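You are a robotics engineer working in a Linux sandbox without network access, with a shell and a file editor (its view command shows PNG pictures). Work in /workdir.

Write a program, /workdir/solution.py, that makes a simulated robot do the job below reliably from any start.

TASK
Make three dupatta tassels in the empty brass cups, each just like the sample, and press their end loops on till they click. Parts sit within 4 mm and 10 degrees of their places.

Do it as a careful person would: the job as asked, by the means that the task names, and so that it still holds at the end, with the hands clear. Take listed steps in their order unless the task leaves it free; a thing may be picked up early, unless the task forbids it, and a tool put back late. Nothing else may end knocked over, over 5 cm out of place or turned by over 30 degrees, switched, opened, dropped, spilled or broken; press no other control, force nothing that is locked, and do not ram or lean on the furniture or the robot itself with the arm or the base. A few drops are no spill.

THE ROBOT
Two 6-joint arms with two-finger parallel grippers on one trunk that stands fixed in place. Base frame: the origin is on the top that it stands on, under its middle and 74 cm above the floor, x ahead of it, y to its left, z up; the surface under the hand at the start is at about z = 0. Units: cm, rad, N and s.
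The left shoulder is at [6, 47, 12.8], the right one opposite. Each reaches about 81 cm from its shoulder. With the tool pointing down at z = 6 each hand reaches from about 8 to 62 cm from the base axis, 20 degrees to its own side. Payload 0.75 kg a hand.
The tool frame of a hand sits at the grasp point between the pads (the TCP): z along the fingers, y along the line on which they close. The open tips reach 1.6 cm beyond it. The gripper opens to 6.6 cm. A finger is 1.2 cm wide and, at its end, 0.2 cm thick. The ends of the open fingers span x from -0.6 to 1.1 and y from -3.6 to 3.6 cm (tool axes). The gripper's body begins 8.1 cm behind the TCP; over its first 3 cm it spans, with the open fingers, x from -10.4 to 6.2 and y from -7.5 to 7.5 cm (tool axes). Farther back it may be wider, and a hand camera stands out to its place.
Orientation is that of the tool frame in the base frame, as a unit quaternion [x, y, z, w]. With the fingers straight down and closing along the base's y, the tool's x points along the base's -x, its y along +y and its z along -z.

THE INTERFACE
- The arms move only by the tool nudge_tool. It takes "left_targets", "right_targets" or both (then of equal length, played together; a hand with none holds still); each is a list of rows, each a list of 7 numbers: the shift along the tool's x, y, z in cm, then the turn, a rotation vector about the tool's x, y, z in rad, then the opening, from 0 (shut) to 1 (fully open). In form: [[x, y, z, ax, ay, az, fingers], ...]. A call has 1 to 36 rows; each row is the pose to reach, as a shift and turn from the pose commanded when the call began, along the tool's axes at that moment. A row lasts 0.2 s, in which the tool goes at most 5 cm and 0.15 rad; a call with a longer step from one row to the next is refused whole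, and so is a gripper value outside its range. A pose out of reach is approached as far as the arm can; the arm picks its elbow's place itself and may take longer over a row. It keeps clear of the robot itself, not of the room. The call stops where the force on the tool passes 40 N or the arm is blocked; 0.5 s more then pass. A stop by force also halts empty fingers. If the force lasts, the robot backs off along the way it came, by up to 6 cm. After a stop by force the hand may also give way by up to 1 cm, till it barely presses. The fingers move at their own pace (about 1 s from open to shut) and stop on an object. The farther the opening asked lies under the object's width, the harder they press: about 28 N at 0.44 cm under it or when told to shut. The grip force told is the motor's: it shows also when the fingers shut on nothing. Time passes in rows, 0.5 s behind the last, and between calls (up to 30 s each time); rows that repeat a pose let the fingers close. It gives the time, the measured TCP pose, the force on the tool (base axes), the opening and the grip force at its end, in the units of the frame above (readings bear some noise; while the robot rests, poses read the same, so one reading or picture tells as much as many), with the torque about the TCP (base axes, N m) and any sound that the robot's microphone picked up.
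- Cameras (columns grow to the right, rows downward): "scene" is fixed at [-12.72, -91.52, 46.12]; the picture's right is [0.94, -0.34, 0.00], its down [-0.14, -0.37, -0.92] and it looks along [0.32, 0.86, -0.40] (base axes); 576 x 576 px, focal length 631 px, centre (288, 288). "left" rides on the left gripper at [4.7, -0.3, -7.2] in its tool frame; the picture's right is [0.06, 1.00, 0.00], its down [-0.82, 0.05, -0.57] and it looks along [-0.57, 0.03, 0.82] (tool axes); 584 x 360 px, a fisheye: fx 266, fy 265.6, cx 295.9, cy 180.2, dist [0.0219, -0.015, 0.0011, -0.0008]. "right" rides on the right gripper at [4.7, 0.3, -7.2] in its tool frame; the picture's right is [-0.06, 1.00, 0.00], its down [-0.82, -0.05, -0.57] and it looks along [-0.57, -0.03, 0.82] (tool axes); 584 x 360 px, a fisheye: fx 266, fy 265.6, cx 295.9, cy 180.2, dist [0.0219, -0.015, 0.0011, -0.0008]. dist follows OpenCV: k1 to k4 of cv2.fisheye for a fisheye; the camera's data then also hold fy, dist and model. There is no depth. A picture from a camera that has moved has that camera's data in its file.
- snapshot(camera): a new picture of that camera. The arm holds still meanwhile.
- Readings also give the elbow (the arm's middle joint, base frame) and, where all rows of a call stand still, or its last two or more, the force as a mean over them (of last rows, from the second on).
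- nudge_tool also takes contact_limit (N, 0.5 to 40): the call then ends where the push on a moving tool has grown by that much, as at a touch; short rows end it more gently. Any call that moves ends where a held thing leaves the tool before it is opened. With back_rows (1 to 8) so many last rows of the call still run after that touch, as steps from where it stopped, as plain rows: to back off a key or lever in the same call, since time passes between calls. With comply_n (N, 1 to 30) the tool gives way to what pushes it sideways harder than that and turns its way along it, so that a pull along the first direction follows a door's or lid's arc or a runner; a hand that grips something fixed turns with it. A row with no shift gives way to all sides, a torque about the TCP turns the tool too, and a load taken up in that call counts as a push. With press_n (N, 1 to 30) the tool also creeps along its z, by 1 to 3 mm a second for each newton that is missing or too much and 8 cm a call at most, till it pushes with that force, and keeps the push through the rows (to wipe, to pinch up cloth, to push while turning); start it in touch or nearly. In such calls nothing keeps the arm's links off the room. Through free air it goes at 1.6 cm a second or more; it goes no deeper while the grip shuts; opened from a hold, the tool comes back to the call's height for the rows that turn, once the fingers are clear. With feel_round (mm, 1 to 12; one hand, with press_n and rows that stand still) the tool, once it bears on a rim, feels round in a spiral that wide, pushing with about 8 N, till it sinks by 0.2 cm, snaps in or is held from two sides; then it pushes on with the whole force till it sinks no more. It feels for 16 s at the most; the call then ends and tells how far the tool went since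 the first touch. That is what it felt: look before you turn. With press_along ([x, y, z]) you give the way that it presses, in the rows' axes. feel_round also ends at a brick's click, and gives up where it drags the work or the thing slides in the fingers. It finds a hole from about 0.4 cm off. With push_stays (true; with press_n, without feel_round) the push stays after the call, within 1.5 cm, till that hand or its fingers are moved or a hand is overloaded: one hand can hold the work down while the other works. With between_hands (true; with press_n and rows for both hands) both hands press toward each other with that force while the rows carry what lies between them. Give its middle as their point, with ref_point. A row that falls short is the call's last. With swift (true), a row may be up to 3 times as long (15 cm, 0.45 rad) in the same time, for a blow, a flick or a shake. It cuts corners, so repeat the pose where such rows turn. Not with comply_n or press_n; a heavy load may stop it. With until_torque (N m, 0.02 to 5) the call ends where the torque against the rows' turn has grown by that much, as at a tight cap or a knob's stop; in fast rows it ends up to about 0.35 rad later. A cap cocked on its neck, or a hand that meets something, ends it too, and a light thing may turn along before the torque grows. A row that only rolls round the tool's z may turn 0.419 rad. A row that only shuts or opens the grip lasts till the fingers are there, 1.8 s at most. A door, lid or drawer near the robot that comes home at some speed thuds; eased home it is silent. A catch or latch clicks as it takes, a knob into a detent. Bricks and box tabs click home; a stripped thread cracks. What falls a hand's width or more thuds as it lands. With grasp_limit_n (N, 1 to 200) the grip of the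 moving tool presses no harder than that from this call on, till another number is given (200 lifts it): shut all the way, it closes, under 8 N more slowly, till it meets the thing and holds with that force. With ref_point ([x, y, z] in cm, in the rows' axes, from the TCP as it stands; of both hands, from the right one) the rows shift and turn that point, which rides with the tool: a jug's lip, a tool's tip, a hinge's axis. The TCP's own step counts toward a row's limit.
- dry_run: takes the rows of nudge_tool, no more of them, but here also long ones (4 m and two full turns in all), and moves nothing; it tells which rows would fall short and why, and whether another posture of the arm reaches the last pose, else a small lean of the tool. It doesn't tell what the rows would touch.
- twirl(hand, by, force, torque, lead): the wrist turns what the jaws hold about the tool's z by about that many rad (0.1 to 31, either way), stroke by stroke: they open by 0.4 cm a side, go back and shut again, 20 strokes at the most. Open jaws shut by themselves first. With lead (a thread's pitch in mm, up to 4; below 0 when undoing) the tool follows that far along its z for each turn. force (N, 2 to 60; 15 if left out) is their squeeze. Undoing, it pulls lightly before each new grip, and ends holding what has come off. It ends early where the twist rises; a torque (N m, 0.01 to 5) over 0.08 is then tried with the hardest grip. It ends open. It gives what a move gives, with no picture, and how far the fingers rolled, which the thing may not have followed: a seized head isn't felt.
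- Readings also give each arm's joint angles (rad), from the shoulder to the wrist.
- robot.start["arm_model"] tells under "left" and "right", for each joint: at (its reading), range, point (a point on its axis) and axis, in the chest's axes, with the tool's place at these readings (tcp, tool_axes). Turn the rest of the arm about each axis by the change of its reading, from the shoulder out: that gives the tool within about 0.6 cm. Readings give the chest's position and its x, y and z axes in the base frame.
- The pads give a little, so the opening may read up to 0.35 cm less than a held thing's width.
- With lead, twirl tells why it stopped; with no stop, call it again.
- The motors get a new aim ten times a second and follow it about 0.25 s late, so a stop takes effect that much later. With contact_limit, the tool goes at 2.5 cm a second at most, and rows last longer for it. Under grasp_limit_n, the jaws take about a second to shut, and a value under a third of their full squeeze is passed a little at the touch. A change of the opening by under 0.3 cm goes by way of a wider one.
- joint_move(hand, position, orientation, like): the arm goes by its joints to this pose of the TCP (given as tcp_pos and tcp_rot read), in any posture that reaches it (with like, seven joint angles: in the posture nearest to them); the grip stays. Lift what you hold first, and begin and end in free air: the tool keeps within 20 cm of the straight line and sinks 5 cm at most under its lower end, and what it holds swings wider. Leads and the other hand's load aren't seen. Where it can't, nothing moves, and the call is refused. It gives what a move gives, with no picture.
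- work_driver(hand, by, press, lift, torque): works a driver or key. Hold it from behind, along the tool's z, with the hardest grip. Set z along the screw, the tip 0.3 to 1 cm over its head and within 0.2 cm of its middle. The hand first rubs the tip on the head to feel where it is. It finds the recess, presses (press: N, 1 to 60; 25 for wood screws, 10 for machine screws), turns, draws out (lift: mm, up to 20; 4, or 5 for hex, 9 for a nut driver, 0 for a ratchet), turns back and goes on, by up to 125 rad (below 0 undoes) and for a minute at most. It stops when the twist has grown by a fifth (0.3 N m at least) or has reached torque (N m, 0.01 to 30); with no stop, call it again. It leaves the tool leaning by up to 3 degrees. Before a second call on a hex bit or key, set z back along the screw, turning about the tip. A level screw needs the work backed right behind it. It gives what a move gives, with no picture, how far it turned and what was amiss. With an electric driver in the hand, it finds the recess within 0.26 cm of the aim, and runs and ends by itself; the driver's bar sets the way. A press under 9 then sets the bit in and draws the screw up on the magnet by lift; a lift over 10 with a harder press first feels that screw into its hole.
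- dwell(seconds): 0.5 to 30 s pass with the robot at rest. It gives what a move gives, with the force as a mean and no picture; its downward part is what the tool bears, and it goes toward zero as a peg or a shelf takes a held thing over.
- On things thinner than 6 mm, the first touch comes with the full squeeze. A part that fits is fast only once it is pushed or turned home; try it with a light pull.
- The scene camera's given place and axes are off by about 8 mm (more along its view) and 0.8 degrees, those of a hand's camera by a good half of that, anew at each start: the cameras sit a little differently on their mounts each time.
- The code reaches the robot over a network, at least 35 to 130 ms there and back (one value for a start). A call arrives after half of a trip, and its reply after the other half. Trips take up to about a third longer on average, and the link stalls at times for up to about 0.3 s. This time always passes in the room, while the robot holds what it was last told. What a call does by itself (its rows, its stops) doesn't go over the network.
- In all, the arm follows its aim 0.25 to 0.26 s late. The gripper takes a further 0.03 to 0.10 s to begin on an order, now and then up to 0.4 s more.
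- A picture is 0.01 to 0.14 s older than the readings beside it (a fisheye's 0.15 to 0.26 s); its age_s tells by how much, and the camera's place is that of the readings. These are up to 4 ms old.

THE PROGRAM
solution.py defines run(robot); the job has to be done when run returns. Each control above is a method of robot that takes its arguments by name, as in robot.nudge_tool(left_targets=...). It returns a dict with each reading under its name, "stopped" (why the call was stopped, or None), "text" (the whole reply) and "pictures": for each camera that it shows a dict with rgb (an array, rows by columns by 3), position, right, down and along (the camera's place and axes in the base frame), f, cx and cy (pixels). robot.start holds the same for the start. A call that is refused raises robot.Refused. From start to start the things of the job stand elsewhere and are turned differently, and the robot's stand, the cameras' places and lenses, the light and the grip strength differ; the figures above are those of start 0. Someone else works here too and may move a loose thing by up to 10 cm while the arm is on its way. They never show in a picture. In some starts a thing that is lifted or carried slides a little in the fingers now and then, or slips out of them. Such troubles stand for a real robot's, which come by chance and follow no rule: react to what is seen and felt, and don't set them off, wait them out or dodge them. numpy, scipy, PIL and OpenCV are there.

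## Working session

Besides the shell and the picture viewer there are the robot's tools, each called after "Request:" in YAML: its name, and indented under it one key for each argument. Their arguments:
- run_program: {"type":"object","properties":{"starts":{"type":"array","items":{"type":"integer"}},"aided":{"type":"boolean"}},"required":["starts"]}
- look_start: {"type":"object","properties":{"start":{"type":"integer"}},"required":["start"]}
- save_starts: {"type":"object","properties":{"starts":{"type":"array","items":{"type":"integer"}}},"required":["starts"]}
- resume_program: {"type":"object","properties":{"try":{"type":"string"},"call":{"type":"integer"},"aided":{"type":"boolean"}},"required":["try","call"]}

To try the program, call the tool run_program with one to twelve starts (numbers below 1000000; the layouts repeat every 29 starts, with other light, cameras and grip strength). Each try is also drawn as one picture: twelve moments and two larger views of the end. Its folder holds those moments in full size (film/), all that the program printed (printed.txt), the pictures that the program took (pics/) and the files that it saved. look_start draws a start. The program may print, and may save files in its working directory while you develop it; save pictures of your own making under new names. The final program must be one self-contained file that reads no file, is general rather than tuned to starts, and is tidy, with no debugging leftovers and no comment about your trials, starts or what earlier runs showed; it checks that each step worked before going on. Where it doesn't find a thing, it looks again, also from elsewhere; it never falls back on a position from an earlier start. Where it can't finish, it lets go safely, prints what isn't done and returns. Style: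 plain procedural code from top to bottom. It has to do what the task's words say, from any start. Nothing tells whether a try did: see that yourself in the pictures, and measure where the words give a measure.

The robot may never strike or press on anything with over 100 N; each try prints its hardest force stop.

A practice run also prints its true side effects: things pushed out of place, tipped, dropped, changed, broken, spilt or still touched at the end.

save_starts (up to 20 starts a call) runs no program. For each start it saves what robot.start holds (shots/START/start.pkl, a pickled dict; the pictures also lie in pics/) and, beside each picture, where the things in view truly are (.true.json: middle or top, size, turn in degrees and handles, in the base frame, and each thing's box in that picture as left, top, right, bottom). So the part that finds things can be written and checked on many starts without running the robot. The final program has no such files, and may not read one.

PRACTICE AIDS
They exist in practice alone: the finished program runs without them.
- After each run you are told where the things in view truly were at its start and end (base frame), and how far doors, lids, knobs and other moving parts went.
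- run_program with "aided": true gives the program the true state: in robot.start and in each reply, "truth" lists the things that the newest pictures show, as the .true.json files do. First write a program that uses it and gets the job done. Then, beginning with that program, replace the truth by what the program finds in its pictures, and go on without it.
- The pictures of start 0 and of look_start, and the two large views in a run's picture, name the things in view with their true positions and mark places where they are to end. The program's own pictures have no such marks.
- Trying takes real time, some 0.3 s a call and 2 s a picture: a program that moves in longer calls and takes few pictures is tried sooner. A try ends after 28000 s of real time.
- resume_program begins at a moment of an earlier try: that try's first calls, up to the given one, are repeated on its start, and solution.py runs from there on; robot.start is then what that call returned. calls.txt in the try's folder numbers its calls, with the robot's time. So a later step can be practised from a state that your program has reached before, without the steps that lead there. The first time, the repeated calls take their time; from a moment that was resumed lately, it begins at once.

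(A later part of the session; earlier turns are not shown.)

```bash
cd /workdir; cat src/f_survey.py src/g_hands.py
```

```text
# ---------------------------------------------------------------- survey

def look_around(hand):
    views = []
    for spot in LOOKOUTS[hand] + [HOME]:
        drive(hand, joint_path(hand, [ARM[hand]["q"], solve(hand, *post(hand, *spot))], 4.0))
        if len(views) < len(LOOKOUTS[hand]):
            views.append(snap(hand))
    return views


def survey():
    """Look the table over with both hands, calibrate them and map everything."""
    for hand in HANDS:
        slide(hand, *post(hand, *HOME), pace=3.0)
        renew_order(hand)
    for hand in HANDS:
        views = look_around(hand)
        VIEWS.extend(views)
        calibrate_mount(hand, views)
        ARM[hand]["table colour"] = table_colour(views)
    for gates in ((4, 3, 2, 1.2), (1.2, 0.8)):
        for view in VIEWS:
            place_view(view)
            view["sights"] = spot_parts(view)
        for gate in gates:
            gather(VIEWS, gate)
            adjust(3)
    cups, red = find_cups(VIEWS), red_columns(VIEWS)
    rack, sample_foot = row_of_three(red, RACK_SPACING, RACK_FLOOR)[1], find_sample(VIEWS, red)
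    for foot in cups:
        STACKS.append({"cup": new_mark("cup", foot, CUP_FLOOR), "parts": []})
        sight_mark(VIEWS, STACKS[-1]["cup"])
    for foot in rack:
        sight_mark(VIEWS, new_mark("tassel", foot, RACK_FLOOR))
    adjust(3)
    cups = [stack["cup"]["foot"] for stack in STACKS]
    along = unit(cups[2] - cups[0])
    WORLD["row"] = np.arctan2(along[1], along[0])
    block = [[*(cups[1] + t * along)[:2], 3.3, BLOCK_TOP] for t in np.linspace(-8.5, 8.5, 9)]
    block += [[*(cups[1] + t * along)[:2], 1.5, 1.2] for t in (-12, 12)]
    for mark in MARKS:
        if mark["kind"] in LAYERS[1:] and min(length(mark["foot"][:2] - c[:2]) - c[2] for c in block) < 0:
            mark["there"] = False
    for kind in LAYERS[1:]:
        for mark in [mark for mark in MARKS if mark["kind"] == kind and mark["there"]][3:]:
            mark["there"] = False
    WORLD["block"], WORLD["habit"], WORLD["searched"] = block, HABITS[0], set()
    WORLD["fixtures"] = block + TRUNK + [[*place[:2], 2.9, 2.8] for place in np.linspace(rack[0], rack[2], 5)]
    WORLD["fixtures"] += [[sample_foot[0] + x, sample_foot[1] + y, radius, top] for x, y, radius, top in SAMPLE]
    WORLD["clutter"], WORLD["lost at"] = map_clutter(VIEWS), cups[1]


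# ---------------------------------------------------------------- handling

def sight_of(view, mark):
    """Sight of a part near its mark, or None."""
    kind = mark["kind"]
    sight = fit_outline(view, kind, foot_of(mark), mark["axis"], reach=14, hidden=2.2 if kind == "tassel" else -1)
    note("   sight", kind, sight and (round(sight["match"], 2), round(sight["shown"], 2), round(size_error(view, sight, mark["floor"]), 3), sight["tints"]))
    plain = sight and sight["match"] > 0.53 and sight["shown"] > 0.35 * (kind == "pearl") and true_colour(sight)
    return sight if plain and abs(size_error(view, sight, mark["floor"])) < 0.08 else None


def true_colour(sight):
    red, blue, _ = sight["tints"]
    gold = blue < -0.15 and red < 0.45
    return {"tassel": red > 0.4, "bead": red < -0.3, "pearl": blue > -0.08 and abs(red) < 0.25}.get(sight["kind"], gold)


def locate(view, mark):
    """Find a part near its mark and move the mark there. Gives the sight, or None."""
    sight = sight_of(view, mark)
    if sight:
        foot = ground_at(view, sight, mark["floor"])
        note("  located", foot - mark["foot"], truth_miss(mark["kind"], foot))
        mark["foot"] = foot
    return sight


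def inspect(hand, mark):
    """Make sure that a part still stands at its mark."""
    view = snap(hand)
    sight = locate(view, mark)
    if not sight:
        mark["there"], WORLD["lost at"] = False, mark["foot"]
        raise Trouble(f"a {mark['kind']} is not where it was")
    return view, sight


def load_foot(hand):
    return tool_point(hand, ARM[hand]["load"]["foot"])


def check_load(hand, view):
    """Measure how the load sits in the fingers now. Gives True if it has turned much."""
    load, (eye, mount) = ARM[hand]["load"], ARM[hand]["mount"]
    kind, lift = load["kind"], middle_of(load["kind"])
    if ARM[hand]["width"] < 0.5:
        raise Trouble(f"the {kind} has slipped out of the fingers")
    middle = load["foot"] + lift * load["axis"]
    sight = fit_pose(view, kind, view["tcp"] + view["tool"] @ middle, view["tool"] @ load["axis"])
    if not sight or sight["match"] < 0.45:
        note("  LOAD NOT SEEN", sight and sight["match"], truth_load(hand))
        return False
    ray, axis = mount @ unit(sight["middle"]), mount @ sight["axis"]
    new, turned = eye + ray * length(middle - eye), length(axis - load["axis"])
    leeway = 1.0 if kind == "tassel" else 1.5 * max(length(new - middle) - 0.06, 0)
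    new += ray * np.clip(length(sight["middle"]) * load["scale"] - length(middle - eye), -leeway, leeway)
    note("  load", new - middle, "lean", np.degrees(axis - load["axis"]), "match", round(sight["match"], 2), "width", ARM[hand]["width"], truth_load(hand))
    if turned > SURE_TURN[kind]:
        load["axis"] = axis
    if turned > max(SURE_TURN[kind], 0.1): note("TURNED", kind, round(np.degrees(turned)), truth_load(hand))
    load["foot"] = new - lift * load["axis"]
    return turned > max(SURE_TURN[kind], 0.1)


def approach(hand, mark, load, heading):
    """Bring the open hand to where its camera shows a part from near by."""
    axes = attitude(heading, load["tilt"])
    ARM[hand]["grip"] = opening(mark["kind"]) / FULL_OPENING
    travel(hand, *stand_off(foot_of(mark) - axes @ load["foot"], axes))
    view, sight = inspect(hand, mark)
    if mark["kind"] == "loop" and "ring" not in mark:
        mark["ring"] = ring_heading(view, sight)


def pick(hand, mark, load, heading):
    """Take a part so that it sits in the fingers as `load` tells, and lift it."""
    arm, kind, axes = ARM[hand], mark["kind"], attitude(heading, load["tilt"])
    approach(hand, mark, load, heading)
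    slide(hand, foot_of(mark) - axes @ load["foot"] + min(TALL[kind], 2.3) * UP, axes, pace=2.0)
    view, sight = inspect(hand, mark)
    if kind == "loop" and mark["axis"][2] == 1:
        planned, mark["ring"] = mark["ring"], ring_heading(view, sight)
        note("  ring", np.degrees([planned, mark["ring"]]), truth_near(kind, mark["foot"]))
        if abs(np.sin(mark["ring"] - planned)) > 0.3:
            raise Trouble("a loop's ring stands otherwise than it seemed")
    slide(hand, foot_of(mark) - axes @ load["foot"] + 0.5 * UP, axes, settle=1)
    sink(hand, load["foot"], foot_of(mark), axes, within=0.1)
    centre(hand, load["foot"], foot_of(mark), axes, within=0.15)
    view, sight = inspect(hand, mark)
    reply = grip(hand, 0)
    position, axes = pose(hand)
    note("  gripped", arm["width"], reply[hand + "_finger_force"], "off", axes.T @ (foot_of(mark) - position) - load["foot"], "moved", position - view["tcp"])
    if abs(arm["width"] - HOLD[kind][2]) > 0.4:
        grip(hand, opening(kind))
        raise Trouble(f"the fingers did not close on the {kind}")
    load["scale"] = np.exp(size_error(view, sight, mark["floor"]))
    load["foot"], load["axis"] = view["tool"].T @ (foot_of(mark) - view["tcp"]), axes.T @ mark["axis"]
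    load["foot"][1] = -HOLD[kind][0] * load["axis"][1]
    load["ring"] = mark.get("ring", 0) - heading
    arm["load"], mark["there"], WORLD["taken"] = load, False, mark
    truth_grasp(hand)
    slide(hand, position + 3.5 * UP, axes, pace=1.5)
    check_load(hand, snap(hand))


def heading_for(hand, foot, rise, heading):
    """The heading to set the load on with: the planned one, unless the load has turned too far for that."""
    load, things = ARM[hand]["load"], nearby(foot)
    if length(load["axis"] - held(load["kind"], load["tilt"])["axis"]) < 0.1:
        return heading
    options = filter(None, (stance(hand, load, foot, rise, things, heading + swivel) for swivel in SWIVELS[:9]))
    merit, room, best = max(options, key=lambda option: option[0] - 0.5 * abs(option[2] - heading), default=(-9, -9, 0))
    note("  refit", round(merit, 1), round(room, 1), np.degrees(best - heading))
    if room < -0.3:
        raise Trouble(f"the {load['kind']} has turned too far in the fingers")
    return best


def carry(hand, foot, rise, heading):
    """Carry the load till it hangs upright above a place. Gives its heading and a picture from there."""
    for _ in range(3):
        heading = heading_for(hand, foot, rise, heading)
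        travel(hand, *carrying(ARM[hand]["load"], foot + rise * UP, heading))
        view = snap(hand)
        if not check_load(hand, view):
            break
    return heading, view


def release(hand):
    """Open the fingers and draw back."""
    arm = ARM[hand]
    grip(hand, opening(arm["load"]["kind"]))
    arm["load"] = None
    slide(hand, *stand_off(*pose(hand)), pace=2.0)


def bring(hand, foot, heading, pace=1.2):
    """Move the upright load in a straight line till its foot is at a place."""
    slide(hand, *carrying(ARM[hand]["load"], foot, heading), pace=pace)


def lower(hand, foot, heading, step=0.3, within=0.08):
    """Lower the upright load to a place by feel. Gives False if something holds it up."""
    load = ARM[hand]["load"]
    return sink(hand, load["foot"], foot, carrying(load, foot, heading)[1], step, within)


def hover(hand, foot, heading):
    """Bring the load from above to exactly a place."""
    load = ARM[hand]["load"]
    bring(hand, foot + 0.7 * UP, heading)
    lower(hand, foot, heading, within=0.15)
    centre(hand, load["foot"], foot, carrying(load, foot, heading)[1])
    note("  hover", load_foot(hand) - foot, truth_load(hand))


def ease_in(hand, foot, heading):
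    """Lower the load into a hollow. Where it catches on the edge, try a little to each side."""
    shifts = [0 * UP] + [0.2 * level(heading + k * np.pi / 2) for k in (2, 0, 1, 3)]
    return any(lower(hand, foot + shift, heading) for shift in shifts)


def put_down(hand, foot, heading):
    """Stand the load on the table. Gives its new mark."""
    kind = ARM[hand]["load"]["kind"]
    heading, _ = carry(hand, foot, 3.5, heading)
    bring(hand, foot + 0.6 * UP, heading)
    lower(hand, foot, heading)
    release(hand)
    mark = new_mark(kind, foot, foot[2])
    inspect(hand, mark)
    return mark


def nudges(heading):
    """Changes of aim for one attempt after another. A camera judges least well along its view."""
    return [a * level(heading) + b * level(heading + np.pi / 2)
            for a, b in ((0, 0), (0, 0), (-0.2, 0), (0.2, 0), (-0.4, 0), (0.4, 0), (0, 0.2), (0, -0.2))]


def seat_tassel(hand, stack, heading):
    """Stand the held tassel in a cup."""
    foot, rim = stack["cup"]["foot"], (CUP_RIM - CUP_FLOOR) * UP
    for nudge in nudges(heading)[:4]:
        heading, view = carry(hand, foot, rise_over("tassel"), heading)
        sight = fit_rim(view, foot)
        note("  rim", sight and (ground_at(view, sight, CUP_FLOOR) - foot, sight["match"]))
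        aim = (ground_at(view, sight, CUP_FLOOR) if sight else foot) + nudge
        hover(hand, aim + rim + 0.3 * UP, heading)
        if ease_in(hand, aim + rim - 0.8 * UP, heading):
            bring(hand, aim + 0.5 * UP, heading, pace=0.6)
            lower(hand, aim, heading)
            note("  seated", load_foot(hand) - aim, truth_load(hand))
            if load_foot(hand)[2] < CUP_FLOOR + 0.6:
                break
        note("  MISSED", load_foot(hand) - aim, truth_load(hand))
        bring(hand, foot + rise_over("tassel") * UP, heading)
    else:
        raise Trouble("the tassel does not go into its cup")
    release(hand)
    mark = new_mark("tassel", foot, CUP_FLOOR)
    inspect(hand, mark)
    stack["parts"].append(mark)


def locate_on_pin(view, mark):
    """Like locate, for a part on a pin that may have swayed."""
    for shift in [0 * UP] + [0.6 * level(k * np.pi / 3) for k in range(6)]:
        moved = {**mark, "foot": mark["foot"] + shift}
        if locate(view, moved):
            mark["foot"] = moved["foot"]
            return True
    return False


def lean_of(view, stack):
    """Where the tip of a stack's pin must be by the parts on it, and how high they are as a share of it."""
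    foot, mark = stack["cup"]["foot"], stack["parts"][:3][-1]
    share = (mark["floor"] + middle_of(mark["kind"]) * (1.4 if mark["kind"] == "tassel" else 1) - CUP_FLOOR) / PIN_TIP
    if not locate_on_pin(view, mark):
        return None, 0.0
    return np.r_[(foot + (mark["foot"] - foot) / share)[:2], CUP_FLOOR + PIN_TIP], share


def pin_tip(view, stack):
    """Where the tip of a stack's pin is, and where the parts on it suggest."""
    guess, share = lean_of(view, stack)
    start = stack["cup"]["foot"] + PIN_TIP * UP if guess is None else guess
    tip = find_tip(view, start, SEAT[LAYERS[len(stack["parts"])]])
    note("  tip", tip if tip is None else tip - stack["cup"]["foot"], "guess", start - stack["cup"]["foot"], round(share, 2), truth_tip(stack, start if tip is None else tip))
    if tip is None:
        return start, guess
    along = unit((tip - view["eye"]) * [1, 1, 0])
    gap = (start - tip) @ along
    return tip + along * gap * (1.0 if abs(gap) > 0.45 else 0.5 * share), guess


def press(hand, foot, heading):
    """Push the held loop home, harder and harder, till it clicks."""
    arm = ARM[hand]
    goal = solve(hand, *carrying(arm["load"], foot, heading), arm["q"])
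    _, _, axes, points = chain(hand, goal)
    torque = np.cross(axes, foot - points) @ -UP
    way = np.where(abs(torque) > 1, np.sign(torque), arm["way"])
    for force in (0, 3, 6, 9, 12, 16, 20):
        if "snap" not in arm["heard"]:
            reply = send(hand, [goal + lag(hand, goal, way) + force * torque / STIFFNESS] * 2)
            note("  press", force, load_foot(hand) - foot, reply[hand + "_force"], arm["width"], arm["heard"], truth_load(hand))
    send(hand, [arm["q"] + lag(hand, goal, 0 * way)] * 2)
    arm["wander"] = np.zeros(6)
    return "snap" in arm["heard"]


def enter(hand, stack, tip, guess, heading):
    """Lower the load over the tip of the pin. Gives True if it is on the pin, and a loop if it is fast."""
    arm = ARM[hand]
    arm["heard"], depth = "", 0.4 if arm["load"]["kind"] == "loop" else 0.9
    hover(hand, tip + 0.3 * UP, heading)
    free = lower(hand, tip - depth * UP, heading, step=0.25)
    if "snap" in arm["heard"]:
        return True
    if not free and arm["load"]["kind"] != "loop":
        return False
    now, share = lean_of(snap(hand), stack)
    note("  entered", free, load_foot(hand) - tip, "pin moved", None if now is None or guess is None else now - guess, truth_load(hand))
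    if guess is not None and (now is None or length(now - guess) > 0.55):
        return False
    return arm["load"]["kind"] != "loop" or press(hand, np.r_[tip[:2], SEAT["loop"]], heading)


def thread(hand, stack, heading):
    """Set the held part on a tassel's pin."""
    kind = ARM[hand]["load"]["kind"]
    seat = seat_of(stack, kind)
    for nudge in nudges(heading):
        heading, view = carry(hand, seat + level(heading), rise_over(kind), heading)
        tip, guess = pin_tip(view, stack)
        if enter(hand, stack, tip + nudge, guess, heading):
            break
        note("  MISSED", load_foot(hand) - tip, truth_load(hand))
        bring(hand, np.r_[load_foot(hand)[:2], tip[2] + 2.3], heading)
    else:
        raise Trouble(f"the {kind} does not go onto the pin")
    if kind != "loop":
        bring(hand, seat + 0.5 * UP, heading, pace=0.8)
        lower(hand, seat + 0.05 * UP, heading, within=0.15)
        note("  seated", load_foot(hand) - seat, truth_load(hand))
    place = np.r_[load_foot(hand)[:2], seat[2]]
    release(hand)
    mark, view = new_mark(kind, place, seat[2]), snap(hand)
    if kind == "loop": note("  ring", np.degrees(WORLD["row"]), truth_near(kind, place))
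    if not locate_on_pin(view, mark) and kind != "loop":
        mark["there"], WORLD["lost at"] = False, place
        raise Trouble(f"the {kind} is not to be seen on its pin")
    stack["parts"].append(mark)
```

```bash
cd /workdir; cat src/h_job.py src/i_mend.py
```

```text
# ---------------------------------------------------------------- the job

def loose(kind):
    placed = [id(part) for stack in STACKS for part in stack["parts"]]
    return [mark for mark in MARKS if mark["kind"] == kind and mark["there"] and id(mark) not in placed]


def seat_of(stack, kind):
    return np.r_[stack["cup"]["foot"][:2], SEAT[kind]]


def use(hand):
    """Send the other hand out of the way."""
    if hand is None:
        raise Trouble("neither hand can get at the part")
    other = HANDS[hand == "left"]
    if length(pose(other)[0] - post(other, *HOME)[0]) > 3:
        travel(other, *post(other, *HOME))


def free_spots(extra):
    """Open places on the table between the arms, the roomiest first."""
    spots = np.mgrid[12:50:3, -36:37:3, :1].reshape(3, -1).T + [0, 0, 0.0]
    things = np.vstack([obstacles(), *extra])
    low, high = gaps_to(things, spots + 0.5 * UP), gaps_to(things, spots + 9 * UP)
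    merit = np.minimum(low, 5) + 0.5 * np.minimum(high, 12) - 0.12 * length(spots - [24, 0, 0])
    return [spots[k] for k in np.argsort(-merit) if low[k] > 3 and not floor_at(spots[k])][:25]


def takes_of(mark, extra=()):
    return best_stances(mark["kind"], mark["foot"], 3.5, extra, mark.get("ring"))


def gives_of(stack, kind):
    return best_stances(kind, seat_of(stack, kind), rise_over(kind), ring=WORLD["row"] if kind == "loop" else None)


def study_ring(mark):
    """Look at a loop from near by, to learn how its ring stands."""
    takes = takes_of(mark)
    _, _, hand, tilt = best_way(takes, takes)
    use(hand)
    approach(hand, mark, held("loop", tilt), takes[hand, tilt][2])


def relay(mark, gives, extra=()):
    """Move a part to an open place from which it can be set on."""
    kind, options = mark["kind"], []
    if kind == "loop" and "ring" not in mark:
        study_ring(mark)
    takes = takes_of(mark)
    for spot in free_spots(extra):
        there = best_stances(kind, spot, 3.5, extra)
        first, second = best_way(takes, there), best_way(there, gives)
        options.append((first[0] + second[0], first, spot, there))
        if first[1] > min(0.8, roomiest(takes) - 0.2) and second[1] > 0.8:
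            break
    _, (_, room, hand, tilt), spot, there = max(options, key=lambda option: option[0])
    use(hand)
    note("RELAY", kind, mark["foot"], "to", spot, hand, round(np.degrees(tilt)), "room", round(room, 1))
    pick(hand, mark, held(kind, tilt), takes[hand, tilt][2])
    put_down(hand, spot, there[hand, tilt][2])["relayed"] = True


def clear_the_cups():
    """Move away the parts that the standing tassels would hem in."""
    tassels = [cylinders("tassel", stack["cup"]["foot"]) for stack in STACKS]
    for kind in LAYERS[1:]:
        for mark in loose(kind):
            if min(length(mark["foot"] - stack["cup"]["foot"]) for stack in STACKS) < 13:
                later, now = (roomiest(takes_of(mark, extra)) for extra in (tassels, ()))
                if later < min(0.6, now - 0.3):
                    relay(mark, gives_of(STACKS[1], kind), tassels)


def roomiest(stances):
    return max((room for _, room, _ in stances.values()), default=-9)


def add_part(kind):
    """Bring one more part of a kind onto a stack that lacks it, or at least nearer to that."""
    stacks = [stack for stack in STACKS if len(stack["parts"]) == LAYERS.index(kind)]
    parts = loose(kind)
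    if not parts:
        raise Trouble(f"no {kind} is to be seen")
    takes, gives = [takes_of(part) for part in parts], [gives_of(stack, kind) for stack in stacks]
    merits = np.array([[best_way(take, give)[0] for give in gives] for take in takes])
    pairs = list(zip(*linear_sum_assignment(-np.maximum(merits, -1))))
    if kind == "tassel":
        far = np.argmax([bearing("left", stack["cup"]["foot"])[1] for stack in stacks])
        pairs = [(part, far) for part in range(len(parts))]
    i, j = max(pairs, key=lambda pair: merits[pair])
    part, stack, take, give = parts[i], stacks[j], takes[i], gives[j]
    least = min(0.4, roomiest(take) - 0.3, roomiest(give) - 0.3)
    _, room, hand, tilt = best_way(take, give)
    if room < least:
        return relay(part, give)
    if kind == "loop":
        if "ring" not in part:
            use(hand)
            approach(hand, part, held(kind, tilt), take[hand, tilt][2])
        turning = turning_stances(part, seat_of(stack, kind), give.keys())
        if best_way(*turning)[1] >= least:
            take, give = turning
        elif not part.get("relayed"):
            return relay(part, give)
        else:
            take = takes_of(part)
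        _, room, hand, tilt = best_way(take, give)
    use(hand)
    note("MOVE", kind, part["foot"], "to", stack["cup"]["foot"], hand, round(np.degrees(tilt)), "rooms", round(take[hand, tilt][1], 1), round(give[hand, tilt][1], 1), "headings", np.degrees([take[hand, tilt][2], give[hand, tilt][2]]), WORLD["time"])
    pick(hand, part, held(kind, tilt), take[hand, tilt][2])
    heading = give[hand, tilt][2]
    if kind == "loop":
        heading += np.clip(wrap(2 * (WORLD["row"] - ARM[hand]["load"]["ring"] - heading)) / 2, -0.12, 0.12)
    (seat_tassel if kind == "tassel" else thread)(hand, stack, heading)


# ---------------------------------------------------------------- putting things right

def lacking(kind):
    """How many parts of a kind are neither on the stacks nor known to lie about."""
    return sum(len(stack["parts"]) <= LAYERS.index(kind) for stack in STACKS) - len(loose(kind))


def viewpoints(mark):
    """Hands and their poses that show a part from near by, each from another side."""
    things = obstacles()
    for hand in sorted(HANDS, key=lambda hand: abs(bearing(hand, mark["foot"])[1] - 38)):
        for swivel in (0, 1.0, -1.0, 1.9, -1.9):
            for tilt in (0.4, 0.15, 0.65):
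                heading = bearing(hand, mark["foot"])[0] + swivel
                spot = stand_off(*carrying(held(mark["kind"], tilt), mark["foot"], heading))
                q = solve(hand, *spot)
                if q is not None and q[2] > 0.55 and clearance([spot], FULL_OPENING, things)[0] > 1.2:
                    yield hand, spot
                    break


def near_views(mark, most):
    """Pictures of a part from one side after another."""
    for _, (hand, spot) in zip(range(most), viewpoints(mark)):
        use(hand)
        travel(hand, *spot)
        yield snap(hand)


def lie_of_bead(mark):
    """The middle and axis of a bead, or None. If its hole never shows, it is where it would show least."""
    kind, rays_, sights = mark["kind"], [], []
    for view in near_views(mark, 7):
        sight = sight_of(view, mark)
        if not sight and not sights and rays_:
            break
        rays_.append(unit(mark["foot"] - view["eye"]))
        if sight:
            axis, score = find_hole(view, sight, directions(-unit(sight["middle"]), 1.3, 0.03))
            note("  hole", round(score, 2), view["axes"] @ axis)
            sights.append((score if sight["match"] > 0.7 else 0, view["axes"] @ axis, view, sight))
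            if sights[-1][0] > 0.3:
                break
    if not sights:
        return None
    score, axis, view, sight = max(sights, key=lambda item: max(item[0], 0.3) + 0.01 * item[3]["match"])
    if score <= 0.3:
        axes = directions(UP, 1.6, 0.1)
        axis = axes[abs(axes @ np.transpose(rays_)).max(1).argmin()]
    axis = UP if abs(axis[2]) > 0.95 else axis
    height = mark["floor"] + resting(kind, axis)
    return on_plane(view, project(view["lens"], sight["middle"]), height), axis


def lie_of_other(mark, floor):
    """The middle and axis of a tassel or a brass part, or None."""
    kind, views = mark["kind"], list(near_views(mark, 3))
    if not views:
        return None
    middle = fit_rest(views, kind, mark["foot"], floor, 1.5)[1]
    score, middle, axis = fit_rest(views, kind, middle, floor, 0.5)
    note("  rest", round(score, 2), len(views))
    return (middle, axis) if score > {"tassel": 0.33, "cap": 0.62, "loop": 0.6}[kind] else None


def examine(kind, middle, axis, floor):
    """Look closely at what may be a part, and put it on the map if it is one."""
    mark = new_mark(kind, middle - middle_of(kind) * UP, floor)
    mark["axis"] = axis
    try:
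        lie = lie_of_other(mark, floor) if kind in RESTS else lie_of_bead(mark)
    finally:
        mark["there"] = False
    note("EXAMINED", kind, middle, lie, truth_near(kind, middle))
    if lie:
        mark["foot"], mark["axis"] = lie[0] - middle_of(kind) * UP, lie[1]
        mark["floor"], mark["there"] = mark["foot"][2], True
    return bool(lie)


def accounted_for(view, place):
    """Whether what the camera sees toward a place is something on the map."""
    things, cell = obstacles(), np.clip(cell_of(place)[::-1], 0, (TABLE[1] - TABLE[0]) * CELLS - 1)
    things = things[things[:, 3] > BLOCK_TOP]
    ray = place + np.arange(0, 24, 0.4)[:, None] * unit(view["eye"] - place)
    inside = (length(ray[:, None, :2] - things[:, :2]) < things[:, 2]) & (ray[:, 2:] < things[:, 3])
    return inside.any() or min(WORLD["clutter"][top][cell[0], cell[1]] for top in (2.8, 9.5)) == 0


def candidates(view, kind):
    """What in a picture may be a stray part of a kind, the likeliest first, as (middle, axis, floor)."""
    found = []
    if kind in RESTS:
        for place, width in blobs(view, likeness(view)[kind == "tassel"] > 0.5, 1.0):
            if 0.3 < width / (3.6 if kind == "tassel" else 2 * SHAPE[kind][0, 0]) < 1.8 and not accounted_for(view, place):
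                floor = floor_at(place)
                found.append((*fit_rest([view], kind, place, floor, 3 if kind == "tassel" else 1), floor))
    else:
        for sight in spot_parts(view):
            place = ground_at(view, sight, sight["floor"]) + sight["lift"] * UP
            if sight["kind"] == kind and not accounted_for(view, place):
                found.append((sight["match"], place, UP, floor_at(place)))
    note("  candidates", kind, [(round(float(item[0]), 2), item[1]) for item in found])
    return [item[1:] for item in sorted(found, key=lambda item: -item[0]) if item[0] > 0.33]


def review(stack):
    """Look whether a stack's next part has come down on it. A loop then still has to be pressed on."""
    kind = LAYERS[len(stack["parts"])]
    gives, seat = gives_of(stack, kind), seat_of(stack, kind) + 0.3 * UP * (kind == "loop")
    _, _, hand, tilt = best_way(gives, gives)
    use(hand)
    travel(hand, *stand_off(*carrying(held(kind, tilt), seat, gives[hand, tilt][2])))
    view, mark = snap(hand), new_mark(kind, seat, seat[2])
    mark["there"] = locate_on_pin(view, mark)
    note("REVIEWED", kind, mark["there"])
    if mark["there"] and kind != "loop":
        stack["parts"].append(mark)


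def overlook(place):
    """The hand and the lookout that show a place well."""
    hand = min(HANDS, key=lambda hand: abs(bearing(hand, place)[1] - 35))
    direction, distance = bearing(hand, place)
    radius = np.clip(distance - 8, 21, 46)
    tilt = np.degrees(np.arctan2(distance - radius + 4.7, 33)) - 22
    return hand, (INWARD[hand] * np.degrees(direction), radius, 27, 0, np.clip(tilt, -28, 15))


def search(kind):
    """Look for missing parts: on the stack or at the spot where one was lost, round there, then everywhere."""
    lost, taken, tried = WORLD["lost at"], WORLD.get("taken"), []
    for stack in STACKS:
        if len(stack["parts"]) == LAYERS.index(kind) and length((stack["cup"]["foot"] - lost)[:2]) < 4:
            review(stack)
    if lacking(kind) > 0 and taken and taken["kind"] == kind == "tassel" and length((taken["foot"] - lost)[:2]) < 4:
        examine(kind, taken["foot"] + middle_of(kind) * UP, UP, taken["floor"])
    near = [overlook(lost + shift) for shift in [0 * UP] + [10 * level(k * np.pi / 2) for k in range(4)]]
    for hand, spot in near + [(hand, spot) for hand in HANDS for spot in LOOKOUTS[hand]]:
        if lacking(kind) > 0 and solve(hand, *post(hand, *spot)) is not None:
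            use(hand)
            travel(hand, *post(hand, *spot))
            for middle, axis, floor in candidates(snap(hand), kind):
                if lacking(kind) > 0 and all(length((middle - place)[:2]) > 1.5 for place in tried):
                    tried.append(middle)
                    examine(kind, middle, axis, floor)


def lean_left(load, tilt):
    """How far a load still leans when the hand has that tilt. A bead may stand on either end."""
    upward = (attitude(0, tilt) @ load["axis"])[2]
    return np.arccos(np.clip(upward if load["kind"] in RESTS else abs(upward), -1, 1))


def set_aside(hand):
    """Set the load down at an open place, as nearly upright as the hand can hold it, and see how it stays."""
    load, options = ARM[hand]["load"], []
    kind, lift = load["kind"], middle_of(load["kind"])
    for spot in sorted(free_spots(()), key=lambda spot: abs(bearing(hand, spot)[1] - 40)):
        things = nearby(spot)
        for tilt in sorted(STEEP_TILTS, key=lambda tilt: lean_left(load, tilt))[:3]:
            for swivel in np.arange(-5, 7) * np.pi / 6:
                axes = attitude(bearing(hand, spot)[0] + swivel, tilt)
                top = load["axis"] * (1 if kind in RESTS else np.sign(axes[2] @ load["axis"]))
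                axes = swing(axes @ top, UP, 0.1) @ axes
                middle = spot + resting(kind, axes @ top) * UP
                rating = rate_pose(hand, kind, middle - axes @ (load["foot"] + lift * load["axis"]), axes, 3.5, things)
                if rating and rating[1] > 0.3:
                    lean = np.arccos(min((axes @ top)[2], 1))
                    options.append((rating[0] - 4 * lean - 0.2 * abs(swivel), middle, axes, lean))
        if len(options) > 25:
            break
    if not options:
        raise Trouble(f"there is no open place for the {kind}")
    _, middle, axes, lean = max(options, key=lambda option: option[0])
    note("ASIDE", kind, middle, hand, "lean", round(np.degrees(lean)), "fingers", axes[:, 2])
    travel(hand, middle + 3.5 * UP - axes @ (load["foot"] + lift * load["axis"]), axes)
    check_load(hand, snap(hand))
    point = load["foot"] + lift * load["axis"]
    slide(hand, middle + 0.7 * UP - axes @ point, axes)
    sink(hand, point, middle, axes)
    note("  down", tool_point(hand, point) - middle, truth_load(hand))
    WORLD["lost at"] = middle
    release(hand)
    examine(kind, np.r_[middle[:2], lift], UP, 0.0)


def stand_up(mark):
    """Take a part that has fallen over with the hand leaning so that it can turn the part upright."""
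    kind, things, options = mark["kind"], nearby(mark["foot"]), []
    for heading in np.arctan2(mark["axis"][1], mark["axis"][0]) + np.arange(24) * np.pi / 12:
        for tilt in STEEP_TILTS:
            load, axes = held_lying(mark, heading, tilt), attitude(heading, tilt)
            lean = min(lean_left(load, end) for end in np.linspace(-0.6, 1.0, 17))
            for hand in HANDS if abs(load["axis"][1]) < 0.3 or kind not in RESTS else ():
                rating = rate_pose(hand, kind, foot_of(mark) - axes @ load["foot"], axes, 3.5, things)
                if rating and rating[1] > -0.2:
                    swivel = abs(wrap(heading - bearing(hand, mark["foot"])[0]))
                    merit = min(3 * rating[1], rating[0]) - 2.5 * max(lean, 0.15) - 2 * abs(load["axis"][1])
                    options.append((merit - 0.15 * swivel - 0.3 * abs(tilt), hand, load, heading, lean, rating[1]))
    if not options:
        raise Trouble(f"a {kind} lies where no hand can get at it")
    _, hand, load, heading, lean, room = max(options, key=lambda option: option[0])
    note("STAND UP", kind, mark["foot"], mark["axis"], hand, "tilt", round(np.degrees(load["tilt"])), "heading", round(np.degrees(heading)), "lean", round(np.degrees(lean)), "room", round(room, 1))
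    use(hand)
    pick(hand, mark, load, heading)
    if kind == "tassel":
        for goal in raised(hand, ARM[hand]["q"], 9):
            slide(hand, *chain(hand, goal)[:2])
    set_aside(hand)


def back_off(hand):
    """Draw a hand up and out of whatever it is in."""
    arm = ARM[hand]
    if arm["load"] and arm["width"] < 0.5:
        arm["load"], WORLD["lost at"] = None, pose(hand)[0]
    if not arm["load"]:
        grip(hand, max(arm["width"], 3.2))
    height = pose(hand)[0][2]
    for goal in raised(hand, arm["q"], min(height + (8 if arm["load"] else 5), 24)):
        slide(hand, *chain(hand, goal)[:2])
    renew_order(hand)


def free_hands():
    """After a step that failed: draw the hands back and set down what they hold."""
    for hand in HANDS:
        if ARM[hand]["load"] or length(pose(hand)[0] - post(hand, *HOME)[0]) > 3:
            back_off(hand)
        if ARM[hand]["load"]:
            set_aside(hand)
        ARM[hand]["grip"] = 1.0


def next_step(kind):
    """Do what is most pressing: find what is missing, stand up what has fallen, or add a part."""
    fallen = [mark for mark in loose(kind) if mark["axis"][2] < 1]
    if fallen:
        stand_up(fallen[0])
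    elif lacking(kind) > 0 and (kind not in WORLD["searched"] or not loose(kind)):
        search(kind)
        if lacking(kind) > 0:
            WORLD["searched"].add(kind)
            raise Trouble(f"a {kind} is nowhere to be seen")
    else:
        add_part(kind)


def work():
    """Build the stacks layer by layer, and put right what goes wrong on the way."""
    for kind in LAYERS:
        setbacks, shaken, steps = 0, False, 0
        while any(len(stack["parts"]) == LAYERS.index(kind) for stack in STACKS) and setbacks < DEV_SETBACKS and steps < 25:
            WORLD["habit"], steps = HABITS[setbacks % len(HABITS)], steps + 1
            checkpoint(shaken)
            try:
                if shaken:
                    free_hands()
                    shaken = False
                elif not any(stack["parts"] for stack in STACKS) and not WORLD.get("cleared"):
                    for other in LAYERS:
                        if lacking(other) > 0:
                            search(other)
                    clear_the_cups()
                    WORLD["cleared"] = True
                else:
                    next_step(kind)
            except Trouble as trouble:
                setbacks, shaken = setbacks + 1, True
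                note("TROUBLE", trouble, WORLD["time"])
        if shaken:
            free_hands()
```

```bash
cd /workdir; cat dev/wrap.py dev/m2.py dev/e6.py tmp/ed.py tmp/off.py tmp/g.sh tmp/p2.py tmp/p3.py; ls runs | tail -20; df -h /workdir | tail -1
```

```text
import pickle,contextlib,traceback,time,sys
CALLS=[];TRUTH={};ALL=[]
class Spy:
    def __init__(s,r): s.r=r;s.start=r.start;s.Refused=r.Refused
    def __getattr__(s,n):
        def call(**k):
            r=getattr(s.r,n)(**k)
            CALLS.append((n,k,{a:b for a,b in r.items() if a!='pictures'},{h:(ARM[h]['aim'].copy(),ARM[h]['errors'].copy()) for h in ARM}))
            if 'time_s' in r: WORLD['time']=r['time_s']
            if r.get('stopped'): print('STOPPED',len(CALLS),r['stopped'])
            if r.get('heard'): print('SOUND',len(CALLS),r['heard'])
            for t in r.get('truth',[]): TRUTH[t['name'],tuple(t['centre'])]=t
            if 'truth' in r: WORLD['truth']=r['truth']
            return r
        return call
_snap=snap
def snap(hand,*a,**k):
    v=_snap(hand,*a,**k);v['call']=len(CALLS);v['n']=len(ALL);v['tag']=WORLD.get('tag');ALL.append(v)
    if len(ALL)>27: ALL[-4].pop('rgb',None)
    return v
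def dump():
    for v in ALL: v.pop('rgb',None)
    pickle.dump(dict(ARM=ARM,VIEWS=VIEWS,ALL=ALL,MARKS=MARKS,STACKS=STACKS,CALLS=CALLS,TRUTH=list(TRUTH.values()),WORLD={k:v for k,v in WORLD.items() if k not in('robot','colours','finger gap','shown','masked')}),open('state.pkl','wb'))
def run(robot):
    np.set_printoptions(suppress=True,precision=2,linewidth=200,legacy='1.25')
    cv2.setNumThreads(0)
    with open('out.txt','w',buffering=1) as f, contextlib.redirect_stdout(f):
        try: main(Spy(robot))
        except Exception: traceback.print_exc(file=f)
        print('END t',WORLD.get('time'),'calls',len(CALLS),'pics',len(ALL),'cpu',round(time.process_time()))
        dump()
NAME={'bead':'large bead','pearl':'pearl bead','cap':'bell cap','loop':'end loop','spare':'spare bead','tassel':'silk tassel'}
def note(*a): print(*a) if a[0][0]==' ' or a[0]=='travel' else print(*a,'call',len(CALLS),'pic',len(ALL))
def truth_near(kind,p):
    T=[t for t in WORLD.get('truth',[]) if t['name']==NAME[kind]]
    return min(T,key=lambda t:length(np.array(t['centre'])-p)) if T else None
def truth_miss(kind,foot,axis=UP):
    t=truth_near(kind,foot+UP*TALL[kind]/2)
    return f"| T-e {np.array(t['centre'])-axis*TALL[kind]/2-foot} tilt {t['tilt']}" if t else ''
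def truth_load(hand):
    L=ARM[hand]['load'];return truth_miss(L['kind'],load_foot(hand),pose(hand)[1]@L['axis'])
def truth_grasp(hand): note('  grasp',truth_load(hand))
def truth_tip(stack,tip):
    m=stack['parts'][-1];t=truth_near(m['kind'],m['foot']+UP*TALL[m['kind']]/2)
    return f"| T-tip {(np.array(t['centre'])-tip)[:2]} tilt {t['tilt']}" if t else ''
def checkpoint(shaken=False):
    pickle.dump(dict(ARM=ARM,MARKS=MARKS,STACKS=STACKS,shaken=shaken,WORLD={k:v for k,v in WORLD.items() if k not in('robot','colours','finger gap','shown','masked','clutter')}),open(f'ck{len(CALLS)}.pkl','wb'))
    import os
    if not os.path.exists('clutter.pkl'): pickle.dump(WORLD['clutter'],open('clutter.pkl','wb'))
def restore(run,call):
    S=pickle.load(open(f'/workdir/runs/{run}/ck{call}.pkl','rb'))
    ARM.update(S['ARM']);MARKS[:]=S['MARKS'];STACKS[:]=S['STACKS'];WORLD.update(S['WORLD']);WORLD['clutter']=pickle.load(open(f'/workdir/runs/{run}/clutter.pkl','rb'))
    if S['shaken']: free_hands()
DEV_SETBACKS=5
def main(robot):
    WORLD['robot']=robot
    for h in HANDS: load_arm(h,robot.start)
    survey()
    print([(m['kind'],m.get('count'),m['foot']) for m in MARKS if m['there']])
    work()
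    for h in HANDS: travel(h,*post(h,*HOME))
    print('DONE',[len(s['parts']) for s in STACKS])
DEV_SETBACKS=5
def main(robot):
    WORLD['robot']=robot;rng=np.random.default_rng(int(robot.start['right_tcp_pos'][0]*100)%1000+1)
    for h in HANDS: load_arm(h,robot.start)
    survey()
    for kind in ('tassel','loop','cap','bead','pearl'):
      try:
        takes=[(m,takes_of(m)) for m in loose(kind)];m,take=max(takes,key=lambda a:best_way(a[1],a[1])[0])
        _,_,hand,tilt=best_way(take,take);use(hand);pick(hand,m,held(kind,tilt),take[hand,tilt][2])
        L=ARM[hand]['load'];spots=free_spots(())
        for k in range(200):
            spot=spots[rng.integers(len(spots))];z=rng.uniform(8,13);hd=bearing(hand,spot)[0]+rng.uniform(-1.2,1.2);t=tilt+rng.uniform(.8,1.0)*rng.choice([-1,1])
            p=(spot+z*UP,attitude(hd,t));q=solve(hand,*p)
            if q is not None and q[2]>.7 and q[4]>.3 and clearance([p],3,obstacles())[0]>3 and length(spot[:2])>20: break
        travel(hand,*p);grip(hand,opening(kind));grip(hand,opening(kind),8);ARM[hand]['width']=0
        note('DROP',kind,spot,round(z,1))
      except Trouble as e: note('TROUBLE',e)
      shaken=True
      for k in range(8):
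        checkpoint(shaken)
        try:
            if shaken: free_hands();shaken=False
            elif lacking(kind)>0 or any(m['axis'][2]<1 for m in loose(kind)):
                if kind in WORLD['searched'] and lacking(kind)>0: break
                next_step(kind)
            else: note('MENDED',kind,WORLD['time']);break
        except Trouble as e: note('TROUBLE',e);shaken=True
def sub(f,a,b,n=1):
    f='/workdir/'+f;s=open(f).read();assert s.count(a)>=1,(f,a);open(f,'w').write(s.replace(a,b) if n==0 else s.replace(a,b,n))
def between(f,a,b,new):
    f='/workdir/'+f;s=open(f).read();i=s.index(a);j=s.index(b,i) if b else len(s);open(f,'w').write(s[:i]+new+s[j:])
H,B,V,M,P,F,G,J,Z=['src/'+x+'.py' for x in 'a_head b_arm c_vision d_map e_plan f_survey g_hands h_job z_run'.split()]
from cv import load,pics,save,grid,pickle,sys
import time,glob
exec(''.join(open(f).read() for f in sorted(glob.glob('/workdir/src/[a-y]_*.py'))))
def truths(L):
    TT={}
    for tag,r in L:
        for t in r.get('truth',[]): TT[t['name'],tuple(t['centre'])]=t
    return list(TT.values())
NAME={'bead':'large bead','pearl':'pearl bead','cap':'bell cap','loop':'end loop','spare':'spare bead','tassel':'silk tassel'}
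def replay(run):
    L=load(run);ARM.clear();VIEWS.clear();MARKS.clear();WORLD.clear()
    for h in HANDS: load_arm(h,L[0][1])
    class Rb:
        def snapshot(s,camera): return {'pictures':{camera:s.c}}
    WORLD['robot']=rb=Rb()
    for c in pics(L):
        if c['name']=='scene' or c['tag'] in('fing','start'): continue
        take_reading(c['name'],c['read']);rb.c=c;snap(c['name'])
    return L
def show(view,scale=1):
    im=cv2.resize(view['rgb'],None,fx=scale,fy=scale,interpolation=cv2.INTER_CUBIC)
    for s in view['sights']:
        for p in s['pixels']: cv2.circle(im,tuple(np.round((p+.5)*scale-.5).astype(int)),0,(255,0,255) if 'mark' in s else (255,0,0),-1)
        cv2.putText(im,s['kind'][:2],tuple((s['pixels'].max(0)*scale).astype(int)),0,.4,(0,0,255))
    return im
import os
def calibrated(s,fresh=False):
    f=f'/workdir/tmp/cal{s}.pkl'
    if fresh or not os.path.exists(f):
        L=replay(f'006_start{s}');T=truths(L)
        for h in HANDS:
            V=[v for v in VIEWS if v['hand']==h]
            calibrate_mount(h,V);ARM[h]['table colour']=table_colour(V)
        for v in VIEWS: place_view(v);v['sights']=spot_parts(v)
        for gate in(4,3,2,1.2): gather(VIEWS,gate);adjust(3)
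        for v in VIEWS: v['sights']=spot_parts(v)
        for gate in(1.2,.8): gather(VIEWS,gate);adjust(3)
        pickle.dump((ARM,VIEWS,MARKS,T),open(f,'wb'))
    A,V,M,T=pickle.load(open(f,'rb'))
    ARM.clear();ARM.update(A);VIEWS[:]=V;MARKS[:]=M;WORLD.clear();fixup()
    for v in V:
        for s in v['sights']: s['lift']=middle_of(s['kind'])
    E=[]
    for m in MARKS:
        X=np.array([[*t['centre'][:2],t['foot_top_z'][0]] for t in T if t['name']==NAME[m['kind']]]);E.append(m['foot']-X[length(X-m['foot']).argmin()])
    return T,np.median(E,0)*[1,1,0]
def fixup():
    for a in ARM.values(): a['links']=length(np.diff(np.vstack([a['point'][[1,2,4]],a['tcp']]),axis=0))
def note(*a): pass
def truth_miss(*a): return ''
truth_load=truth_tip=truth_miss
def state(run):
    S=pickle.load(open(f'/workdir/runs/{run}/state.pkl','rb'))
    ARM.clear();ARM.update(S['ARM']);VIEWS[:]=S['VIEWS'];MARKS[:]=S['MARKS'];STACKS[:]=S.get('STACKS',[]);WORLD.clear();WORLD.update(S['WORLD'])
    fixup()
    F=[f for f in sorted(glob.glob(f'/workdir/runs/{run}/pics/*.png')) if not f.endswith('scene.png') and '/000_' not in f]
    S['files']=F
    return S
def rgb(S,v):
    if 'rgb' not in v: v['rgb']=np.ascontiguousarray(cv2.imread(S['files'][v['n']])[...,::-1])
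    return v['rgb']
def side(S,v,foot,w,z0,z1,ppc,axis=UP):
    """picture resampled on the upright plane through foot facing the camera"""
    a=unit(np.cross(foot-v['eye'],axis))
    u,z=np.meshgrid(np.arange(-w*ppc,w*ppc+.1)/ppc,np.arange(z1*ppc,z0*ppc-.1,-1)/ppc)
    p=pixels_of(v,foot+u[...,None]*a+z[...,None]*axis).astype(np.float32)
    return cv2.remap(rgb(S,v),p,None,cv2.INTER_CUBIC)
#!/bin/bash
# g.sh RUNPREFIX [pattern]
for d in /workdir/runs/$1*; do echo "== $(basename $d)"; grep -E "${2:-^[A-Z]|Error|  File}" $d/out.txt | grep -vE "${3:-^MOVE|^SOUND.*snap}" | sed -E "s/'name': '[a-z ]+', //; s/'size': \[[^]]*\], //; s/, 'foot_top_z.*\}/}/; s/array\(//g; s/  +/ /g; s/; the commanded pose is now the measured one//" | cut -c1-${W:-190}; done
from off import *
run=sys.argv[1];S=state(run)
for k in range(int(sys.argv[2]),int(sys.argv[3])+1):
    n,kw,r,A=S['CALLS'][k-1]
    h='left' if 'left_targets' in kw or kw.get('camera')=='left' or kw.get('hand')=='left' else 'right'
    rows=kw.get(h+'_targets',[])
    print(k,n,h,len(rows),np.round(rows[-1],2) if rows else '','t',r.get('time_s'),r.get(h+'_tcp_pos'),'F',r.get(h+'_force'),'w',r.get(h+'_grip_width'),r.get(h+'_finger_force'),r.get('heard',''),r.get('stopped') or '')
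    if h+'_tcp_pos' in r: last=r[h+'_tcp_pos']
    if len(sys.argv)>4:
        for t in r.get('truth',[]):
            if length(np.array(t['centre'][:2])-last[:2])<float(sys.argv[4]) and n=='snapshot': print('     ',t['name'],t['centre'],t['tilt'],t['yaw'])
from off import *
run=sys.argv[1];S=state(run)
ims=[rgb(S,S['ALL'][int(n)]) for n in sys.argv[2:]]
save('/workdir/tmp/a.png',grid(ims,2 if len(ims)<7 else 3))
010_start2
010_start22
010_start5
010_start7
011_start0
012_start15
013_start15
014_start15
015_start15
016_start0
016_start11
016_start22
016_start4
016_start7
017_start1
017_start12
017_start13
017_start3
017_start8
017_start9
/dev/vda        252G  2.8G   79G   4% /
```

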